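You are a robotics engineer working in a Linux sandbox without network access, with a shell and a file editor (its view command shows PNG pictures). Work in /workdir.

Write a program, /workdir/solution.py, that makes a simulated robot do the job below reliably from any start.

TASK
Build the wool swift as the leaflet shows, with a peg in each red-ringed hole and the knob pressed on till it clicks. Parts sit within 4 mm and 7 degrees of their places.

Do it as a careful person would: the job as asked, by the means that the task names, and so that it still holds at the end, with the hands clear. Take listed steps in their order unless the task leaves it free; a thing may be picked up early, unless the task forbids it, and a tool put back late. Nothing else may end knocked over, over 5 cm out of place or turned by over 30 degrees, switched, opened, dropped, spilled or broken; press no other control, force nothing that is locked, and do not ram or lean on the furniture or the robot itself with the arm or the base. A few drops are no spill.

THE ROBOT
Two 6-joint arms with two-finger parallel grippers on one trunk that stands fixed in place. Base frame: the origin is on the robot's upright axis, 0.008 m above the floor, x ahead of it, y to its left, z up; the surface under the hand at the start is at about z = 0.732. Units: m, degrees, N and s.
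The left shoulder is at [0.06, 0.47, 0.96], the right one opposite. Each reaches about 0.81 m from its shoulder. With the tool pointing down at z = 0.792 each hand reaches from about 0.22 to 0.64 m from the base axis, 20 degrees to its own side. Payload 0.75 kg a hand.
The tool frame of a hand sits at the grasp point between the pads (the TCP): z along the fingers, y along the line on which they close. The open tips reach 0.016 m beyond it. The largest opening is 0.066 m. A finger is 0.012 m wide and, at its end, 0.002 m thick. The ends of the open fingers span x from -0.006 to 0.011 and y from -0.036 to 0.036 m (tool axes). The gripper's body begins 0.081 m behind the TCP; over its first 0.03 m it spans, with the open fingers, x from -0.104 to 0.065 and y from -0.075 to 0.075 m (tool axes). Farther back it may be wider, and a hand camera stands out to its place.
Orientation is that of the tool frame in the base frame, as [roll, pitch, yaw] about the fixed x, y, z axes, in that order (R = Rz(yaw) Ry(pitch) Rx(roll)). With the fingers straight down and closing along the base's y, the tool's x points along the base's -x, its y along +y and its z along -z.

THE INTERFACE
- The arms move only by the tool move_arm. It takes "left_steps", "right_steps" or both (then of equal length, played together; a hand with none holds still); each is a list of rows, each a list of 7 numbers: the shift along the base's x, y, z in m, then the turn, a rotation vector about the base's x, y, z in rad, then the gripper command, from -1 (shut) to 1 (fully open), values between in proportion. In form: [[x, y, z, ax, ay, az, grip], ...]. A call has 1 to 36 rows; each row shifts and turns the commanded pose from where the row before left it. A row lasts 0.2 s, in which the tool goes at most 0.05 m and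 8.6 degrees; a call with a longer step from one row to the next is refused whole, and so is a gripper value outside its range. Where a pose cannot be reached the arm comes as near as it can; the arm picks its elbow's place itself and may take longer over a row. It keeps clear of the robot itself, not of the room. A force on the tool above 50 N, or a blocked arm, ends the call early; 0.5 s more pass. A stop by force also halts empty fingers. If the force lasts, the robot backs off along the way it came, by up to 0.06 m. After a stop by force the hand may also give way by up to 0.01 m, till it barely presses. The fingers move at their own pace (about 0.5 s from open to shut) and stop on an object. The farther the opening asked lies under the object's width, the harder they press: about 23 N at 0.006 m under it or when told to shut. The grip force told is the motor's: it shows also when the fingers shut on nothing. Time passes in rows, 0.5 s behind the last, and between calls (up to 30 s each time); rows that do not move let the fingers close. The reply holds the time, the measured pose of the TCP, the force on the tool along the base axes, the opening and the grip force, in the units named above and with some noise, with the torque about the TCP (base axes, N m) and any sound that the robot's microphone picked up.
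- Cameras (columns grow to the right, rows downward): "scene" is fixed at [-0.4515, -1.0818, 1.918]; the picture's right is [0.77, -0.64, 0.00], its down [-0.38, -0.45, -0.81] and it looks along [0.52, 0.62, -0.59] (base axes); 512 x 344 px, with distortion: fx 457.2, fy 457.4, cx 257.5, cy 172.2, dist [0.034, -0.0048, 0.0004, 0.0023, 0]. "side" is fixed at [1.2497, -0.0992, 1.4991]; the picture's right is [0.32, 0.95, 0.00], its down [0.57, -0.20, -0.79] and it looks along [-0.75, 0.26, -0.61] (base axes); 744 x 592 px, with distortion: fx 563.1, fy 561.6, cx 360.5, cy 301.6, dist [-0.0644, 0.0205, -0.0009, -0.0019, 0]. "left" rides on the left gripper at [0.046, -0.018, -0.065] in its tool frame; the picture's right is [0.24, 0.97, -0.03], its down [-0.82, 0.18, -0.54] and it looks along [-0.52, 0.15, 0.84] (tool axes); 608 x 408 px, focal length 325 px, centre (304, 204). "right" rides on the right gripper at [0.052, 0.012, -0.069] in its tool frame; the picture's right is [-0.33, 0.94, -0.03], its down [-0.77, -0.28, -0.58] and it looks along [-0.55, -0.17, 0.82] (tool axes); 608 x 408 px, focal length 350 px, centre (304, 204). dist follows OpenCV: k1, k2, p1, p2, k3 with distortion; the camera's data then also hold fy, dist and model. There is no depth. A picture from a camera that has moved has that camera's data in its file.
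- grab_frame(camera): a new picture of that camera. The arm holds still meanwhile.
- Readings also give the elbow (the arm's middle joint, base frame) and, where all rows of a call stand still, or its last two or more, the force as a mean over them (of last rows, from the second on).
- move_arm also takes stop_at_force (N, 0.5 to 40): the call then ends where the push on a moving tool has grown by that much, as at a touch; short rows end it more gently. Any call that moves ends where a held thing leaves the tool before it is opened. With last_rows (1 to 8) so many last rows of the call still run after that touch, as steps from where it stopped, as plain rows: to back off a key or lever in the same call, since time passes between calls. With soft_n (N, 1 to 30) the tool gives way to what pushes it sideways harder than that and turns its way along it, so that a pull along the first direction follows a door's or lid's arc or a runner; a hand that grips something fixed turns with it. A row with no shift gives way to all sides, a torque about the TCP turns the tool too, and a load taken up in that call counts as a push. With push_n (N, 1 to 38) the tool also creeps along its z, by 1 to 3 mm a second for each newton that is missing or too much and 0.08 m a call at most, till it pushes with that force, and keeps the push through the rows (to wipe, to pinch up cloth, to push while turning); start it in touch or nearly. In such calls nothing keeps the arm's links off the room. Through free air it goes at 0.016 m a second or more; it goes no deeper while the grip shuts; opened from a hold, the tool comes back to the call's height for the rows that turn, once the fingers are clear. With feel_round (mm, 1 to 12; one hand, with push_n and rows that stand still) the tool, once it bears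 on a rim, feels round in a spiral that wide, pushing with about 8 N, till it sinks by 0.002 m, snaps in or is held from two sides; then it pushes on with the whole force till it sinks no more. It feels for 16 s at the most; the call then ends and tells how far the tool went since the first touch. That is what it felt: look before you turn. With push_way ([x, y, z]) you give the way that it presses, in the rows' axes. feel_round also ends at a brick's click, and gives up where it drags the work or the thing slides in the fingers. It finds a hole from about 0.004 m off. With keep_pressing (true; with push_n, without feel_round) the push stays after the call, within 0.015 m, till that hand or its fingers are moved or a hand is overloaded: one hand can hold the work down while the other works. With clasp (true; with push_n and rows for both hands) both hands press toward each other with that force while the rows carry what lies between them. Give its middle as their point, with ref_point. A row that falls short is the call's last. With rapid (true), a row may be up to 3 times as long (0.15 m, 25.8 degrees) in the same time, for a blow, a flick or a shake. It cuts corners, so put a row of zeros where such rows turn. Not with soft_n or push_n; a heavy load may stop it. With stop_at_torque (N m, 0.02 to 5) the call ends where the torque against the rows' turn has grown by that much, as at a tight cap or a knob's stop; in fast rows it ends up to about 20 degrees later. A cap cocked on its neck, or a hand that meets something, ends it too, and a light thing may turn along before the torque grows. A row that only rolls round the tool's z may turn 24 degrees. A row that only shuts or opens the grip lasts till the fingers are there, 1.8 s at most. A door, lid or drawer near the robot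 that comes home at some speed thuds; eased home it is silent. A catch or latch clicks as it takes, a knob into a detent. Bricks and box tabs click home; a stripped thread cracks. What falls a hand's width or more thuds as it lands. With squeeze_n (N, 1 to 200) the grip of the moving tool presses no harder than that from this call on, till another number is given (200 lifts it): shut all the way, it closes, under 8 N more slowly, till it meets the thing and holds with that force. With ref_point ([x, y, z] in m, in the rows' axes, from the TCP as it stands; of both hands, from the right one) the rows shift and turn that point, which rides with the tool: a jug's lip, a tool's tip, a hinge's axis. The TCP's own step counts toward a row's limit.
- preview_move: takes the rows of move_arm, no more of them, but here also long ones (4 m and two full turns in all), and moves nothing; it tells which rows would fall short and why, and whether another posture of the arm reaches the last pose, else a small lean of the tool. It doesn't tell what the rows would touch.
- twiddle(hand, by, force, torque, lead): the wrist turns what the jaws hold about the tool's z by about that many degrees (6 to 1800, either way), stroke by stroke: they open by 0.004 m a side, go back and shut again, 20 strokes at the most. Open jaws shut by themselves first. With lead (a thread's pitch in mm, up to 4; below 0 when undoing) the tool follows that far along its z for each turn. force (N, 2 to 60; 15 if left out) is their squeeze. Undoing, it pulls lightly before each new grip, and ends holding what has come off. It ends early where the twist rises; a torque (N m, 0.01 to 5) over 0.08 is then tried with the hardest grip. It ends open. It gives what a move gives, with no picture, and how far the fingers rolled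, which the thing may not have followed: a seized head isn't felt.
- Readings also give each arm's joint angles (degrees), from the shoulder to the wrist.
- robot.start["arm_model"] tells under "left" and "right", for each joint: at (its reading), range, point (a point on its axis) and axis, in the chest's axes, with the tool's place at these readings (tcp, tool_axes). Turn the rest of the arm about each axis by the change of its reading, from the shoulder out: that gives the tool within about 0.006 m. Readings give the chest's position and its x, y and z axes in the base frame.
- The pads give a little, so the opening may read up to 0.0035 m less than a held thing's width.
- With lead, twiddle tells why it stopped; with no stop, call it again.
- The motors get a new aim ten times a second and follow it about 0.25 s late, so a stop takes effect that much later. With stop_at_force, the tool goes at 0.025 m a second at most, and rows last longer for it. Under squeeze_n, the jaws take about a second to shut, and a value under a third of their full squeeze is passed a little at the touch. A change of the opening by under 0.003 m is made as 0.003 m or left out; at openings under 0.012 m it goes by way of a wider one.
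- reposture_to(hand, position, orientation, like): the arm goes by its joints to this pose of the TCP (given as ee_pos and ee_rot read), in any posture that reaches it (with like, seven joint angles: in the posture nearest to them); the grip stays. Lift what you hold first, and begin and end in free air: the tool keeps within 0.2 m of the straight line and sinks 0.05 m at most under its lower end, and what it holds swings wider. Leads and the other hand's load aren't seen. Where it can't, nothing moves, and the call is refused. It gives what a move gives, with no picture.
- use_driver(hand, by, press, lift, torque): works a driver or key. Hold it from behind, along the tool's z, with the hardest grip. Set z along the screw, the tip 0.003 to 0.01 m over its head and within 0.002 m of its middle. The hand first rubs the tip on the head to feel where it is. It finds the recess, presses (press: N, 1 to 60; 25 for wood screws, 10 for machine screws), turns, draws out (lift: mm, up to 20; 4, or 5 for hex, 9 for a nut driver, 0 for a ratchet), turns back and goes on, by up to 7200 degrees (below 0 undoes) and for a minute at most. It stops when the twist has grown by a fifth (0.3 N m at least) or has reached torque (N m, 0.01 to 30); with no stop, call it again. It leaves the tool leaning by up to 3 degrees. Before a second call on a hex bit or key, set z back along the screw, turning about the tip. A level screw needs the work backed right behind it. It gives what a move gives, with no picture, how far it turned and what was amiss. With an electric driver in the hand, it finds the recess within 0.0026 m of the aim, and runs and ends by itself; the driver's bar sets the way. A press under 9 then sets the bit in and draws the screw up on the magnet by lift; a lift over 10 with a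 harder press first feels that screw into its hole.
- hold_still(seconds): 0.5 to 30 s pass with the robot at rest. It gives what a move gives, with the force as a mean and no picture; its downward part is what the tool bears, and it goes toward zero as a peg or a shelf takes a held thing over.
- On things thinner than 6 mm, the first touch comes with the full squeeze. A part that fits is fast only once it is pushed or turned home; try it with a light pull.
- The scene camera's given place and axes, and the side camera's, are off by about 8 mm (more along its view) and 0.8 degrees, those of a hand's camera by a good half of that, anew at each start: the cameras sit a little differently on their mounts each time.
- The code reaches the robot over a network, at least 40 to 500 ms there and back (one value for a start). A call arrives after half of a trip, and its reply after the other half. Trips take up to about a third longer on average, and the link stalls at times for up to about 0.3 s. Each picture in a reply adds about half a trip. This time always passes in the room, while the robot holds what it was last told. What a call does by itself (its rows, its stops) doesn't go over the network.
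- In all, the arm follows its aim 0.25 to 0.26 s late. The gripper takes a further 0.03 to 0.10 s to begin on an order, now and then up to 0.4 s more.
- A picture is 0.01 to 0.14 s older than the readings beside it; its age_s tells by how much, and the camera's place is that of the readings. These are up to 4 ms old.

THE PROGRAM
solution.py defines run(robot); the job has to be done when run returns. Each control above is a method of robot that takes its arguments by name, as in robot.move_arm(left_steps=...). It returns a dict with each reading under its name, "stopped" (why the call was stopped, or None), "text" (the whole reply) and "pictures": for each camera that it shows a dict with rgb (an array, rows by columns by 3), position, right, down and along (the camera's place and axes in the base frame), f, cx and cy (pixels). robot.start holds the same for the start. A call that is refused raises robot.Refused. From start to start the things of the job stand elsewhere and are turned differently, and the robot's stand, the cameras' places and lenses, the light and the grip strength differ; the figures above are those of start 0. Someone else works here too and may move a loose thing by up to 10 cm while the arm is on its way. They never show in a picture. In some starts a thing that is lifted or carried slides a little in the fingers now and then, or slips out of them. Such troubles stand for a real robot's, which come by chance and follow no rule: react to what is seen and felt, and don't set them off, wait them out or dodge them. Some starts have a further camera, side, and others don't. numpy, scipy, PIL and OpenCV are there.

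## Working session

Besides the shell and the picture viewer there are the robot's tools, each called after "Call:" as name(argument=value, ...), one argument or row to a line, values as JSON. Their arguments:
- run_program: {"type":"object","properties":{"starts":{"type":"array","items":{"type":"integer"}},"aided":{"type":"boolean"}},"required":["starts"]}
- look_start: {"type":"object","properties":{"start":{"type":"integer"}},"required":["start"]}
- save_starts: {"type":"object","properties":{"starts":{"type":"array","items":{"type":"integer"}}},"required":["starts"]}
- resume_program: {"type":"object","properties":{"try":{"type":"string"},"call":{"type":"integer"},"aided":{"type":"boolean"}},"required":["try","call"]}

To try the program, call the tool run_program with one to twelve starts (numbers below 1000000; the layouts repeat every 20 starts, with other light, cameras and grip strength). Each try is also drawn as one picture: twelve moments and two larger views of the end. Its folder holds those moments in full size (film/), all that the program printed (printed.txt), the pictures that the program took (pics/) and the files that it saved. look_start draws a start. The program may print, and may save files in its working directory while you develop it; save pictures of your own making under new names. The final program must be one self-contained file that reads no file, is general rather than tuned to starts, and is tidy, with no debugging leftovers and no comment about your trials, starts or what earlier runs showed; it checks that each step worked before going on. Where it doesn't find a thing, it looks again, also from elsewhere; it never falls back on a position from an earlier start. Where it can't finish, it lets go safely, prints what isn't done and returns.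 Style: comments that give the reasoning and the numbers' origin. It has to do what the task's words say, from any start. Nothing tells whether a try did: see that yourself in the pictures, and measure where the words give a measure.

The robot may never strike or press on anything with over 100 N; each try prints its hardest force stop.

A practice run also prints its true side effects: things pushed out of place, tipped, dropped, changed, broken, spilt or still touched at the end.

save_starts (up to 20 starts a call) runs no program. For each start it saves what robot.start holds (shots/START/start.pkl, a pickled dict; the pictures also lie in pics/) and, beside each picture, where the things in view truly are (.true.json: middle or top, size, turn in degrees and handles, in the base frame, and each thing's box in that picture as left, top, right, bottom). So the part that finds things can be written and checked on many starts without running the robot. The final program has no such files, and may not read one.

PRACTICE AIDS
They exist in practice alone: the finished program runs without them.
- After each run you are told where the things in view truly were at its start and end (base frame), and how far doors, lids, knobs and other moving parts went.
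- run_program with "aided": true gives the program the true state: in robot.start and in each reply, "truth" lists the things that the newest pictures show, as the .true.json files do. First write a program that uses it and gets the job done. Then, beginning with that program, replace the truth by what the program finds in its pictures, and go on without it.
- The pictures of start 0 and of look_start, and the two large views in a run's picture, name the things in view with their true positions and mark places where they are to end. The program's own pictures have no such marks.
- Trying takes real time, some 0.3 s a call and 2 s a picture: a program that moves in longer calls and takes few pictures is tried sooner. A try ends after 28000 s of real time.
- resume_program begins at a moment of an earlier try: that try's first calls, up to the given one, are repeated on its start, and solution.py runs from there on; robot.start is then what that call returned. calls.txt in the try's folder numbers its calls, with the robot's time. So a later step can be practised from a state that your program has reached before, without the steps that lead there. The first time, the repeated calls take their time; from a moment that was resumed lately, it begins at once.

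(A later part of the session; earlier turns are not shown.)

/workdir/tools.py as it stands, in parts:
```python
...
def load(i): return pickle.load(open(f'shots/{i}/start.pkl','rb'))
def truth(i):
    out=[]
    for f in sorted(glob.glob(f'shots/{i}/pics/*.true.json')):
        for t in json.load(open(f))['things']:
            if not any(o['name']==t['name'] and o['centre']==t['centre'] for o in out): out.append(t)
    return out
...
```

```bash
cd /workdir && ls && cat build.py
```

```text
an1.py
an2.py
an3.py
an4.py
build.py
crops.py
dev_rec.py
e1.py
e2.py
e3.py
e4.py
e5.py
e6.py
ed.py
exp1.py
exp2.py
exp3.py
exp4.py
exp5.py
exp6.py
exp7.py
f1.py
f2.py
f3.py
f4.py
f5.py
f6.py
f7.py
fing.pkl
jf.py
jf2.py
kin.py
lay.py
m1.py
m2.py
m3.py
m4.py
mv.py
o1
o2
pics
pl.py
prof.py
rec.py
replay.py
rp.py
runs
sfm.py
shots
show.py
sol.py
sol013.py
solution.py
src
start0
t1.py
t2.py
t3.py
t4.py
t5.py
t6.py
t7.py
t8.py
t9.py
tools.py
tr.py
v
import glob,sys,re
src=''.join(open(f).read() for f in sorted(glob.glob('src/*.py')))
if sys.argv[1:]==['final']:
    src=''.join(l for l in src.splitlines(True) if not l.lstrip().startswith('trace('))
    open('solution.py','w').write(src.rstrip()+'\n')
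else:
    dev=src+''.join(open(f).read() for f in sys.argv[1:])+open('dev_rec.py').read()
    open('solution.py','w').write(dev); open('sol.py','w').write(dev)
```

```bash
cd /workdir && cat tools.py replay.py f5.py lay.py
```

```text
import pickle,json,glob,cv2,numpy as np
def load(i): return pickle.load(open(f'shots/{i}/start.pkl','rb'))
def truth(i):
    out=[]
    for f in sorted(glob.glob(f'shots/{i}/pics/*.true.json')):
        for t in json.load(open(f))['things']:
            if not any(o['name']==t['name'] and o['centre']==t['centre'] for o in out): out.append(t)
    return out
def save(n,im): cv2.imwrite(n,cv2.cvtColor(np.ascontiguousarray(im),cv2.COLOR_RGB2BGR))
def grid(ims,c):
    h=max(i.shape[0] for i in ims);w=max(i.shape[1] for i in ims)
    r=(len(ims)+c-1)//c
    o=np.zeros((r*h,c*w,3),np.uint8)
    for k,i in enumerate(ims): o[k//c*h:k//c*h+i.shape[0],k%c*w:k%c*w+i.shape[1]]=i
    return o
def draw(S,v,bodies,k=2,im=None,col=(0,0,255)):
    if im is None: im=cv2.resize(v.rgb,None,fx=k,fy=k,interpolation=cv2.INTER_CUBIC)
    for sh,T in bodies:
        e=S.apply(S.inverse(T),v.eye); m,s=sh.outline(e); ok=v.shows(S.apply(T,m),[b for b in bodies if b[1] is not T])
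        ok&=~sh.hides(m+S.unit(e-m)*.0015,e,-.0003)
        a=(v.project(S.apply(T,m[ok]-s[ok]*.2))+.5)*k-.5; b=(v.project(S.apply(T,m[ok]+s[ok]*.2))+.5)*k-.5
        for p,q in zip(a,b): cv2.line(im,tuple((p*16).astype(int)),tuple((q*16).astype(int)),col,1,cv2.LINE_AA,4)
    return im
def alltruth(V):
    out=[]
    for v in V:
        for t in v.truth or []:
            if not any(o['name']==t['name'] and np.linalg.norm(np.array(o['centre'])-t['centre'])<.004 for o in out): out.append(t)
    return out
import pickle,glob,cv2,numpy as np
class End(BaseException): pass
class Replay:
    class Refused(Exception): pass
    def __init__(s,d,stop=None):
        s.start,s.log=pickle.load(open(glob.glob(f'runs/{d}/log.pkl')[0],'rb')); s.i=0; s.stop=stop or len(s.log)
    def __getattr__(s,n):
        if n.startswith('__'): raise AttributeError(n)
        def g(**k):
            if s.i>=s.stop: raise End()
            m,_,r=s.log[s.i]
            if m!=n: print('replay diverged at',s.i,m,n); raise End()
            s.i+=1; r=dict(r); r['pictures']={a:{**p,'rgb':cv2.imdecode(p['rgb'],1)} for a,p in r['pictures'].items()}
            return r
        return g
def views_of(S,d,stop=None,most=999):
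    """all views of a run, without running its logic"""
    R=Replay(d,stop); arms={h:S.Arm(R,h) for h in('left','right')}; V=[]; arms['left'].other=arms['right']; arms['right'].other=arms['left']
    while R.i<R.stop and len(V)<most:
        n,k,r=R.log[R.i]
        if n=='grab_frame' and k['camera'] in arms:
            v=S.View(arms[k['camera']]); v.call=R.i; v.state={h:(a.joints.copy(),a.gap) for h,a in arms.items()}; v.truth=r.get('truth'); V.append(v)
        else:
            R.i+=1
            if 'left_ee_pos' in r:
                for a in arms.values(): a.read(r)
    return list(arms.values()),V
def calibrated(S,d,stop=None,most=999):
    import os
    arms,V=views_of(S,d,stop,most); f=glob.glob(f'runs/{d}')[0]+'/cal.pkl'
    if not os.path.exists(f):
        z,_=S.calibrate(arms,V[:28],0.75); pickle.dump((z,[a.errors for a in arms]),open(f,'wb'))
    z,c=pickle.load(open(f,'rb'))
    for a,x in zip(arms,c): a.set_errors(x)
    for v in V: v.place()
    return arms,V,z
# offline take_stock vs truth (+ plans with -p); prints only what is notable
import sol as S, numpy as np, sys, time, io
from replay import *
from tools import *
plans='-p' in sys.argv
for run in [a for a in sys.argv[1:] if a[0]!='-']:
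    t0=time.time(); S._OUT=open(f'v/f5_{run}.txt','w')
    arms,V,z=calibrated(S,run,most=28); V=V[:28]; T=alltruth(V)
    B=S.Builder(Replay(run)); B.arms=arms; B.level=z
    def sv(): B.find_board(V); return V
    B.survey=sv; B.seek=lambda p,*a:None; out=[]
    try: B.take_stock()
    except Exception as e: out.append(repr(e))
    sup={l.split('found ')[1].split(' [')[0]:l.split('support ')[1].split()[:1] for l in open(f'v/f5_{run}.txt') if 'found' in l}
    for p in B.parts:
        key={'foot':'swift foot','light arm':'arm','dark arm':'arm'}.get(p.name,p.name.split()[0] if 'peg' in p.name else p.name)
        C=[t for t in T if key in t['name']]
        if p.pose is None: out.append(f'MISSING {p.name} {[(t["centre"],t["tilt"]) for t in C]}'); continue
        t=min(C,key=lambda t:np.linalg.norm(p.middle-t['centre'])); d=(p.middle-t['centre'])*1e3; tl=S.tilt_of(p.pose)/S.DEG
        if np.linalg.norm(d)>13 or min(abs(tl-t['tilt']),abs(180-tl-t['tilt']) if p.name=='bush' else 99)>5: out.append(f'WRONG {p.name} {p.middle.round(3)} {tl:.0f} {sup[p.name]} true {t["centre"]} {t["tilt"]}')
        elif sum(map(float,sup[p.name]))<.36: out.append(f'weak {p.name} {sup[p.name]}')
    out.append('scale %+.1f%%'%(100*B.scale/(max(t['size'][0] for t in T if 'board' in t['name'])/.88)-100)); out.append('t %.0f'%(time.time()-t0))
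    if plans and all(p.pose is not None for p in B.parts):
        t0=time.time(); B.site=B.choose_site(); pl_=[]
        for p in B.parts:
            seat=B.seat_of(p); c,pl=B.plan_grip(p,p.pose,seat.pose)
            if not pl:
                try: pl_.append(f'{p.name} via {B.stopover(p,seat.pose)[:2,3].round(2)}')
                except S.Setback as e: pl_.append(str(e))
            else: pl_.append(f'{pl[0].name[0]}{c:.1f}')
            p.pose=seat.pose; p.mounted=True
        out.append(f'site {B.site[:2,3].round(3)} {S.bearing(B.site[:3,0])/S.DEG:.0f} {" ".join(pl_)} t {time.time()-t0:.0f}')
    print(run,'|',' | '.join(out),flush=True)
from tools import *
ims=[]
for i in range(20):
    im=np.full((230,380,3),255,np.uint8); k=270
    P=lambda p:(int(190-(p[1]-.03)*k),int(235-p[0]*k))
    T=sorted(truth(i),key=lambda t:'board' not in t['name'])
    for t in [t for t in T if 'size' in t]:
        c=t['centre']; a=np.radians(t.get('yaw',0)); s=t['size']; n=t['name']
        R=np.array([[np.cos(a),-np.sin(a)],[np.sin(a),np.cos(a)]]); q=np.array([P(c[:2]+R@(np.array(d)*s[:2]/2)) for d in((1,1),(1,-1),(-1,-1),(-1,1))])
        col=(190,230,190) if 'board' in n else (200,0,0) if 'knob' in n else (0,0,0) if 'spin' in n else (0,0,255) if 'bush' in n else (230,160,0) if 'peg' in n else (120,70,30) if 'arm' in n else (200,150,100)
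        if t['tilt']>8: col=(255,0,255)
        cv2.fillPoly(im,[q],col)
    for y in(.47,-.47): cv2.circle(im,P((.06,y)),4,(0,0,0),1); cv2.circle(im,P((.06,y)),int(.6*k),(180,180,180),1)
    cv2.line(im,P((.18,.6)),P((.18,-.6)),(0,0,0)); cv2.putText(im,str(i),(3,15),0,.5,(0,0,0)); cv2.rectangle(im,(0,0),(379,229),(0,0,0)); ims.append(im)
save('v/a.png',grid(ims,4))
```

View /workdir/start0/pics/000_side.png

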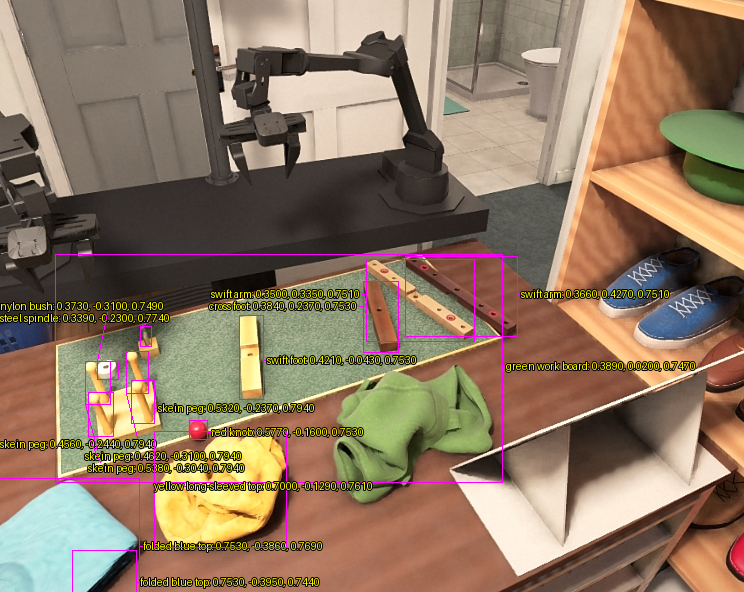

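```bash
cd /workdir && export OMP_NUM_THREADS=1 && python lay.py && cat dev_rec.py && cat tr.py && cat show.py && ls runs
```

```text
# ---- development recorder
import pickle as _pickle, time as _time, traceback as _tb
np.set_printoptions(suppress=True, linewidth=200, precision=3)
_LOG=[]
_SHOW=[]
_vi=View.__init__
def _vinit(s,arm): s.call=len(_LOG); _vi(s,arm)
View.__init__=_vinit
def trace(*a,show=None):
    if show: _SHOW.append((a[:2],[(v.call,v.pose) for v in show[0]],show[1].edges,show[1].planes,show[2])); a=a+(f'#{len(_SHOW)-1}',)
    print(f"[{len(_LOG)}]",*[(round(float(x),3) if isinstance(x,(float,np.floating)) else x.round(1) if isinstance(x,np.ndarray) and abs(x).max()>1.2 else x) for x in a],file=_OUT,flush=True)
import sys as _sys
_OUT=_sys.stdout
class _Rec:
    def __init__(s,r): s.r=r; s.start=r.start; s.Refused=r.Refused
    def __getattr__(s,n):
        f=getattr(s.r,n)
        def g(**k):
            r=f(**k); c=dict(r)
            c['pictures']={a:{**p,'rgb':cv2.imencode('.png',np.asarray(p['rgb']))[1]} for a,p in r.get('pictures',{}).items()}
            _LOG.append((n,k,c))
            extra=[l for l in r['text'].split('\n') if not l.startswith(('t:','left_','right_','chest','left joints','right joints','taken'))]
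            if extra or r.get('stopped'): trace('REPLY',n,r.get('stopped'),extra)
            return r
        return g
_run=run
def run(robot):
    global _OUT
    _OUT=open('trace.txt','w'); t=_time.time()
    try: _run(_Rec(robot))
    except Exception: trace(_tb.format_exc()); print(_tb.format_exc()[-100:])
    finally:
        trace('real time',_time.time()-t,'cpu',_time.process_time()); _pickle.dump(_SHOW,open('show.pkl','wb')); _pickle.dump((robot.start,_LOG),open('log.pkl','wb'))
# tr.py run lo hi [name]: readings and truth by call
import pickle,numpy as np,sys
run,lo,hi=sys.argv[1],int(sys.argv[2]),int(sys.argv[3]); names=sys.argv[4].split(',') if len(sys.argv)>4 else ['peg']; moves=len(sys.argv)<6
st,log=pickle.load(open(f'runs/{run}/log.pkl','rb'))
for i in range(lo,min(hi,len(log))):
    n,k,r=log[i]
    if n=='grab_frame':
        t=[(x['name'][-4:],[round(c*1000) for c in x['centre']],x.get('tilt')) for x in r.get('truth') or [] if any(m in x['name'] for m in names)]
        if t or moves: print(i,k['camera'],*t)
    elif moves:
        h='left' if 'left_steps' in k else 'right'; s=np.array(k[h+'_steps'])
        print(i,h,'t',r['t'],len(s),(s[:,:3].sum(0)*1000).round(1),np.degrees(s[:,3:6].sum(0)).round(1),round(s[-1,6],2),'->',r[h+'_ee_pos'],r[h+'_ee_rot'],r[h+'_contact_force'],r[h+'_finger_gap'],r.get('heard') or '')
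# show.py run #n... : overlay of recorded fits;  show.py run c12 c13: plain pictures by call
import sol as S, numpy as np, sys, pickle, glob, cv2
from tools import *
d=glob.glob('runs/'+sys.argv[1])[0]; st,log=pickle.load(open(d+'/log.pkl','rb')); sh=pickle.load(open(d+'/show.pkl','rb')); ims=[]
def pic(c): p=list(log[c][2]['pictures'].values())[0]; return p,cv2.imdecode(p['rgb'],1)
for a in sys.argv[2:]:
    if a[0]=='c':
        lo,_,hi=a[1:].partition('-')
        for c in range(int(lo),int(hi or lo)+1):
            if log[c][0]=='grab_frame': im=cv2.resize(pic(c)[1][::-1,::-1],(500,336),interpolation=cv2.INTER_AREA); cv2.putText(im,str(c),(3,14),0,.5,(255,0,255)); ims.append(im)
        continue
    name,vs,edges,planes,T=sh[int(a)]; s=S.Shape.__new__(S.Shape); s.edges,s.planes=edges,planes
    for c,P in vs[-3:]:
        p,rgb=pic(c); v=S.View.__new__(S.View); v.rgb=rgb; v.pose=P; v.eye=P[:3,3]; v.focal=p['f']; v.centre=np.array([p['cx'],p['cy']])-.5; v.size=np.array(rgb.shape[1::-1]); v.screens=[]
        u=v.project(S.apply(T,edges[:,0])); u=u[v.frames(u)]
        if not len(u): u=np.array([[0,0],[608,408.]])
        k=float(np.clip(min((np.array([500,336])/(np.ptp(u,axis=0)+50))),.82,4)); im=draw(S,v,[(s,T)],k)
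        im=cv2.getRectSubPix(im,(500,336),tuple(np.clip((u.min(0)+u.max(0))/2*k,[250,168],v.size*k-[250,168])))[::-1,::-1].copy(); cv2.putText(im,f'{a}:{c}',(3,14),0,.5,(255,0,255)); ims.append(im)
save('v/a.png',grid(ims,3 if len(ims)!=4 else 2))
002_start0
003_start0
003_start1
003_start12
003_start2
004_start3
005_start23
005_start25
005_start29
005_start36
005_start37
005_start38
006_start0
007_start0
008_start0
009_start0
010_start0
010_start25
011_start0
012_start0
013_start41
013_start42
013_start43
013_start44
013_start46
013_start47
013_start48
013_start49
013_start50
013_start51
013_start56
013_start58
014_start47
014_start49
015_start41
015_start47
015_start49
```

View /workdir/v/a.png

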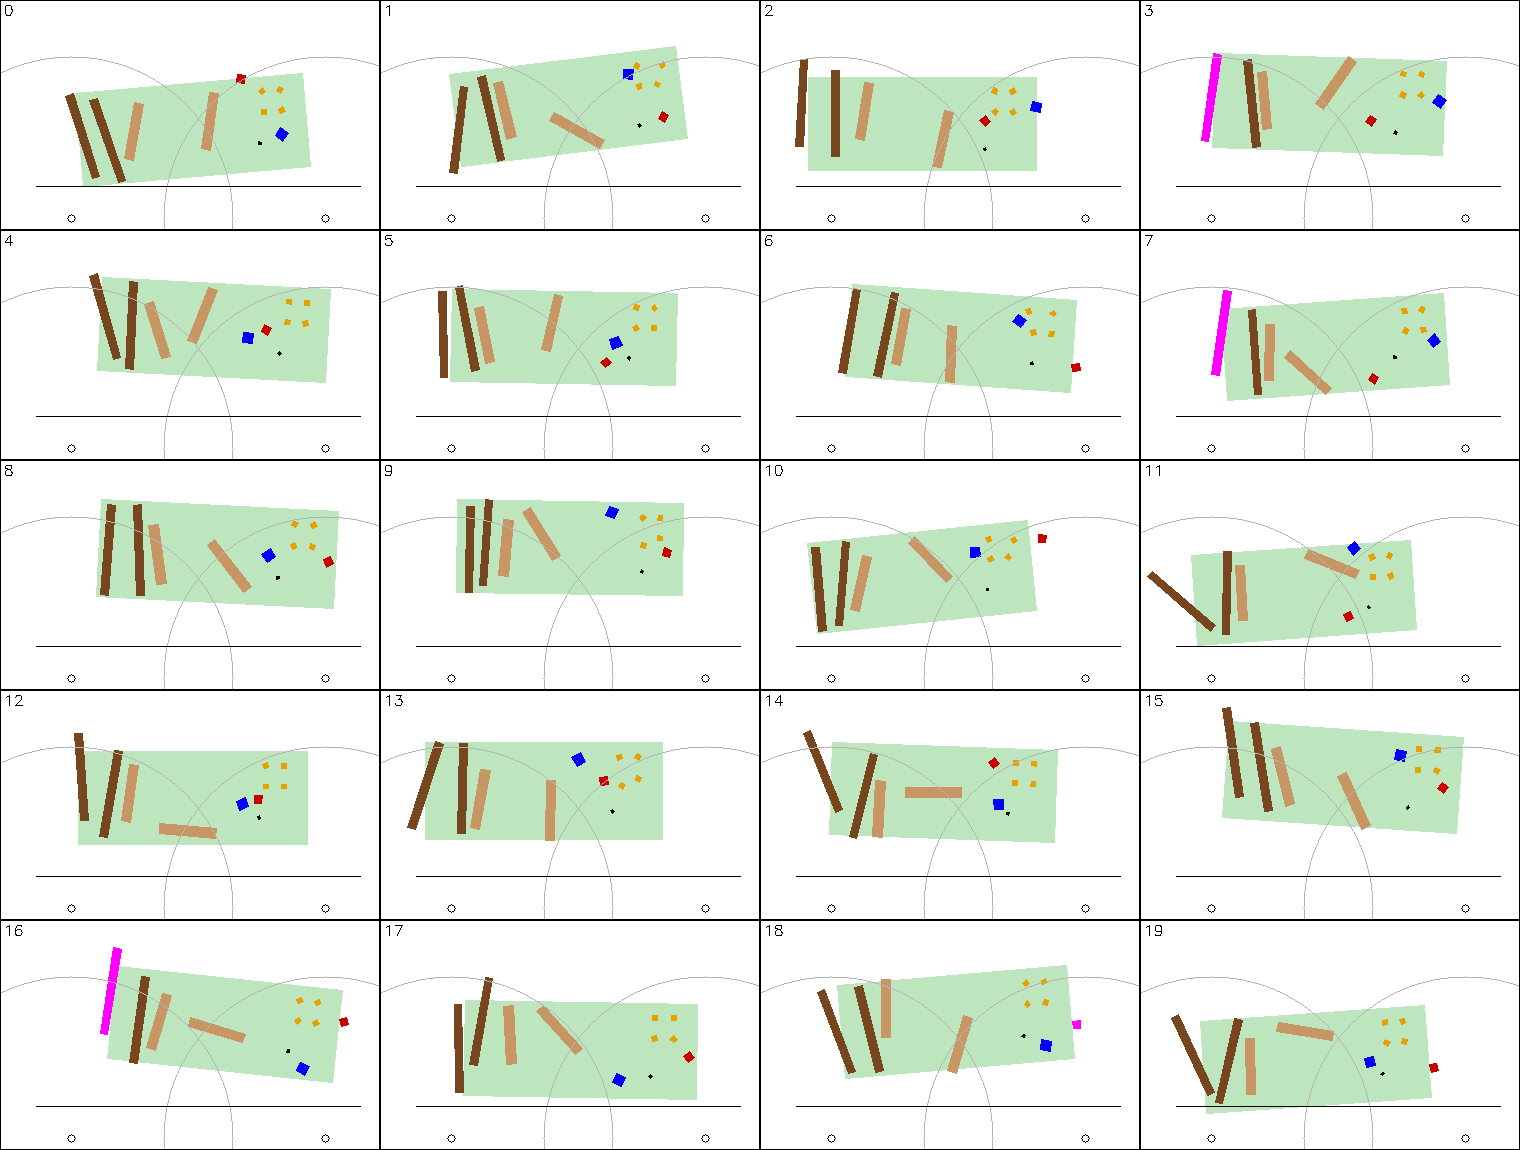

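```bash
cd /workdir && grep -h -o "heard[^']*" runs/*/trace.txt | sort | uniq -c; ls start0 start0/pics shots/3 shots/3/pics; python - <<'E'
from tools import *
for t in truth(3): print({k:v for k,v in t.items() if k!='box'})
print(load(3).keys(), load(3)['pictures'].keys())
E
grep -h -e REPLY runs/013*/trace.txt | cut -c1-220 | sed 's/^\[[0-9]*\]//' | sort | uniq -c | sort -rn | head
```

```text
     10 heard: snap
      5 heard: thud
      2 heard: thud, thud
shots/3:
pics
start.pkl

shots/3/pics:
000_left.json
000_left.png
000_left.true.json
000_right.json
000_right.png
000_right.true.json
000_scene.json
000_scene.png
000_scene.true.json
000_side.json
000_side.png
000_side.true.json

start0:
pics

start0/pics:
000_left.json
000_left.png
000_right.json
000_right.png
000_scene.json
000_scene.png
000_side.json
000_side.png
{'name': 'swift foot', 'centre': [0.563, 0.009, 0.755], 'size': [0.213, 0.035, 0.023], 'yaw': 145.0, 'tilt': 0, 'foot_top_z': [0.744, 0.767]}
{'name': 'cross foot', 'centre': [0.498, 0.273, 0.755], 'size': [0.213, 0.035, 0.023], 'yaw': -175.0, 'tilt': 0, 'foot_top_z': [0.744, 0.767]}
{'name': 'steel spindle', 'centre': [0.379, -0.213, 0.777], 'size': [0.01, 0.01, 0.067], 'yaw': 147.0, 'tilt': 0, 'foot_top_z': [0.744, 0.81]}
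{'name': 'nylon bush', 'centre': [0.495, -0.376, 0.751], 'size': [0.037, 0.037, 0.015], 'yaw': 51.0, 'tilt': 0, 'foot_top_z': [0.744, 0.759]}
{'name': 'swift arm', 'centre': [0.487, 0.32, 0.753], 'size': [0.324, 0.029, 0.019], 'yaw': -174.0, 'tilt': 0, 'foot_top_z': [0.744, 0.763]}
{'name': 'swift arm', 'centre': [0.508, 0.47, 0.751], 'size': [0.324, 0.029, 0.019], 'yaw': 172.0, 'tilt': 13, 'foot_top_z': [0.734, 0.768]}
{'name': 'skein peg', 'centre': [0.519, -0.24, 0.797], 'size': [0.018, 0.018, 0.106], 'yaw': 158.0, 'tilt': 0, 'foot_top_z': [0.745, 0.85]}
{'name': 'skein peg', 'centre': [0.596, -0.242, 0.797], 'size': [0.018, 0.018, 0.106], 'yaw': 77.0, 'tilt': 0, 'foot_top_z': [0.745, 0.85]}
{'name': 'skein peg', 'centre': [0.517, -0.308, 0.797], 'size': [0.018, 0.018, 0.106], 'yaw': 49.0, 'tilt': 0, 'foot_top_z': [0.745, 0.85]}
{'name': 'skein peg', 'centre': [0.594, -0.31, 0.797], 'size': [0.018, 0.018, 0.106], 'yaw': 68.0, 'tilt': 0, 'foot_top_z': [0.745, 0.85]}
{'name': 'red knob', 'centre': [0.424, -0.122, 0.756], 'size': [0.029, 0.029, 0.024], 'yaw': 52.0, 'tilt': 0, 'foot_top_z': [0.744, 0.768]}
{'name': 'green work board', 'centre': [0.483, 0.032, 0.749], 'size': [0.852, 0.349, 0.031], 'yaw': -92.0, 'tilt': 0, 'foot_top_z': [0.734, 0.765]}
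dict_keys(['stopped', 'text', 't', 'left_ee_pos', 'left_ee_rot', 'left_contact_force', 'left_torque', 'left_finger_gap', 'left_finger_force', 'left_joint angles', 'left_elbow', 'right_ee_pos', 'right_ee_rot', 'right_contact_force', 'right_torque', 'right_finger_gap', 'right_finger_force', 'right_joint angles', 'right_elbow', 'chest position', 'chest axes', 'pictures', 'arm_model']) dict_keys(['scene', 'right', 'left', 'side'])
      6  REPLY move_arm None ['heard: snap']
      4  REPLY move_arm None ['heard: thud']
      2  REPLY move_arm None ['heard: thud, thud']
      1  REPLY move_arm stopped in row 6 (left hand): the held thing left the tool; the commanded pose is now the measured one ['stopped in row 6 (left hand): the held thing left the tool; the commanded pose is now the measu
```

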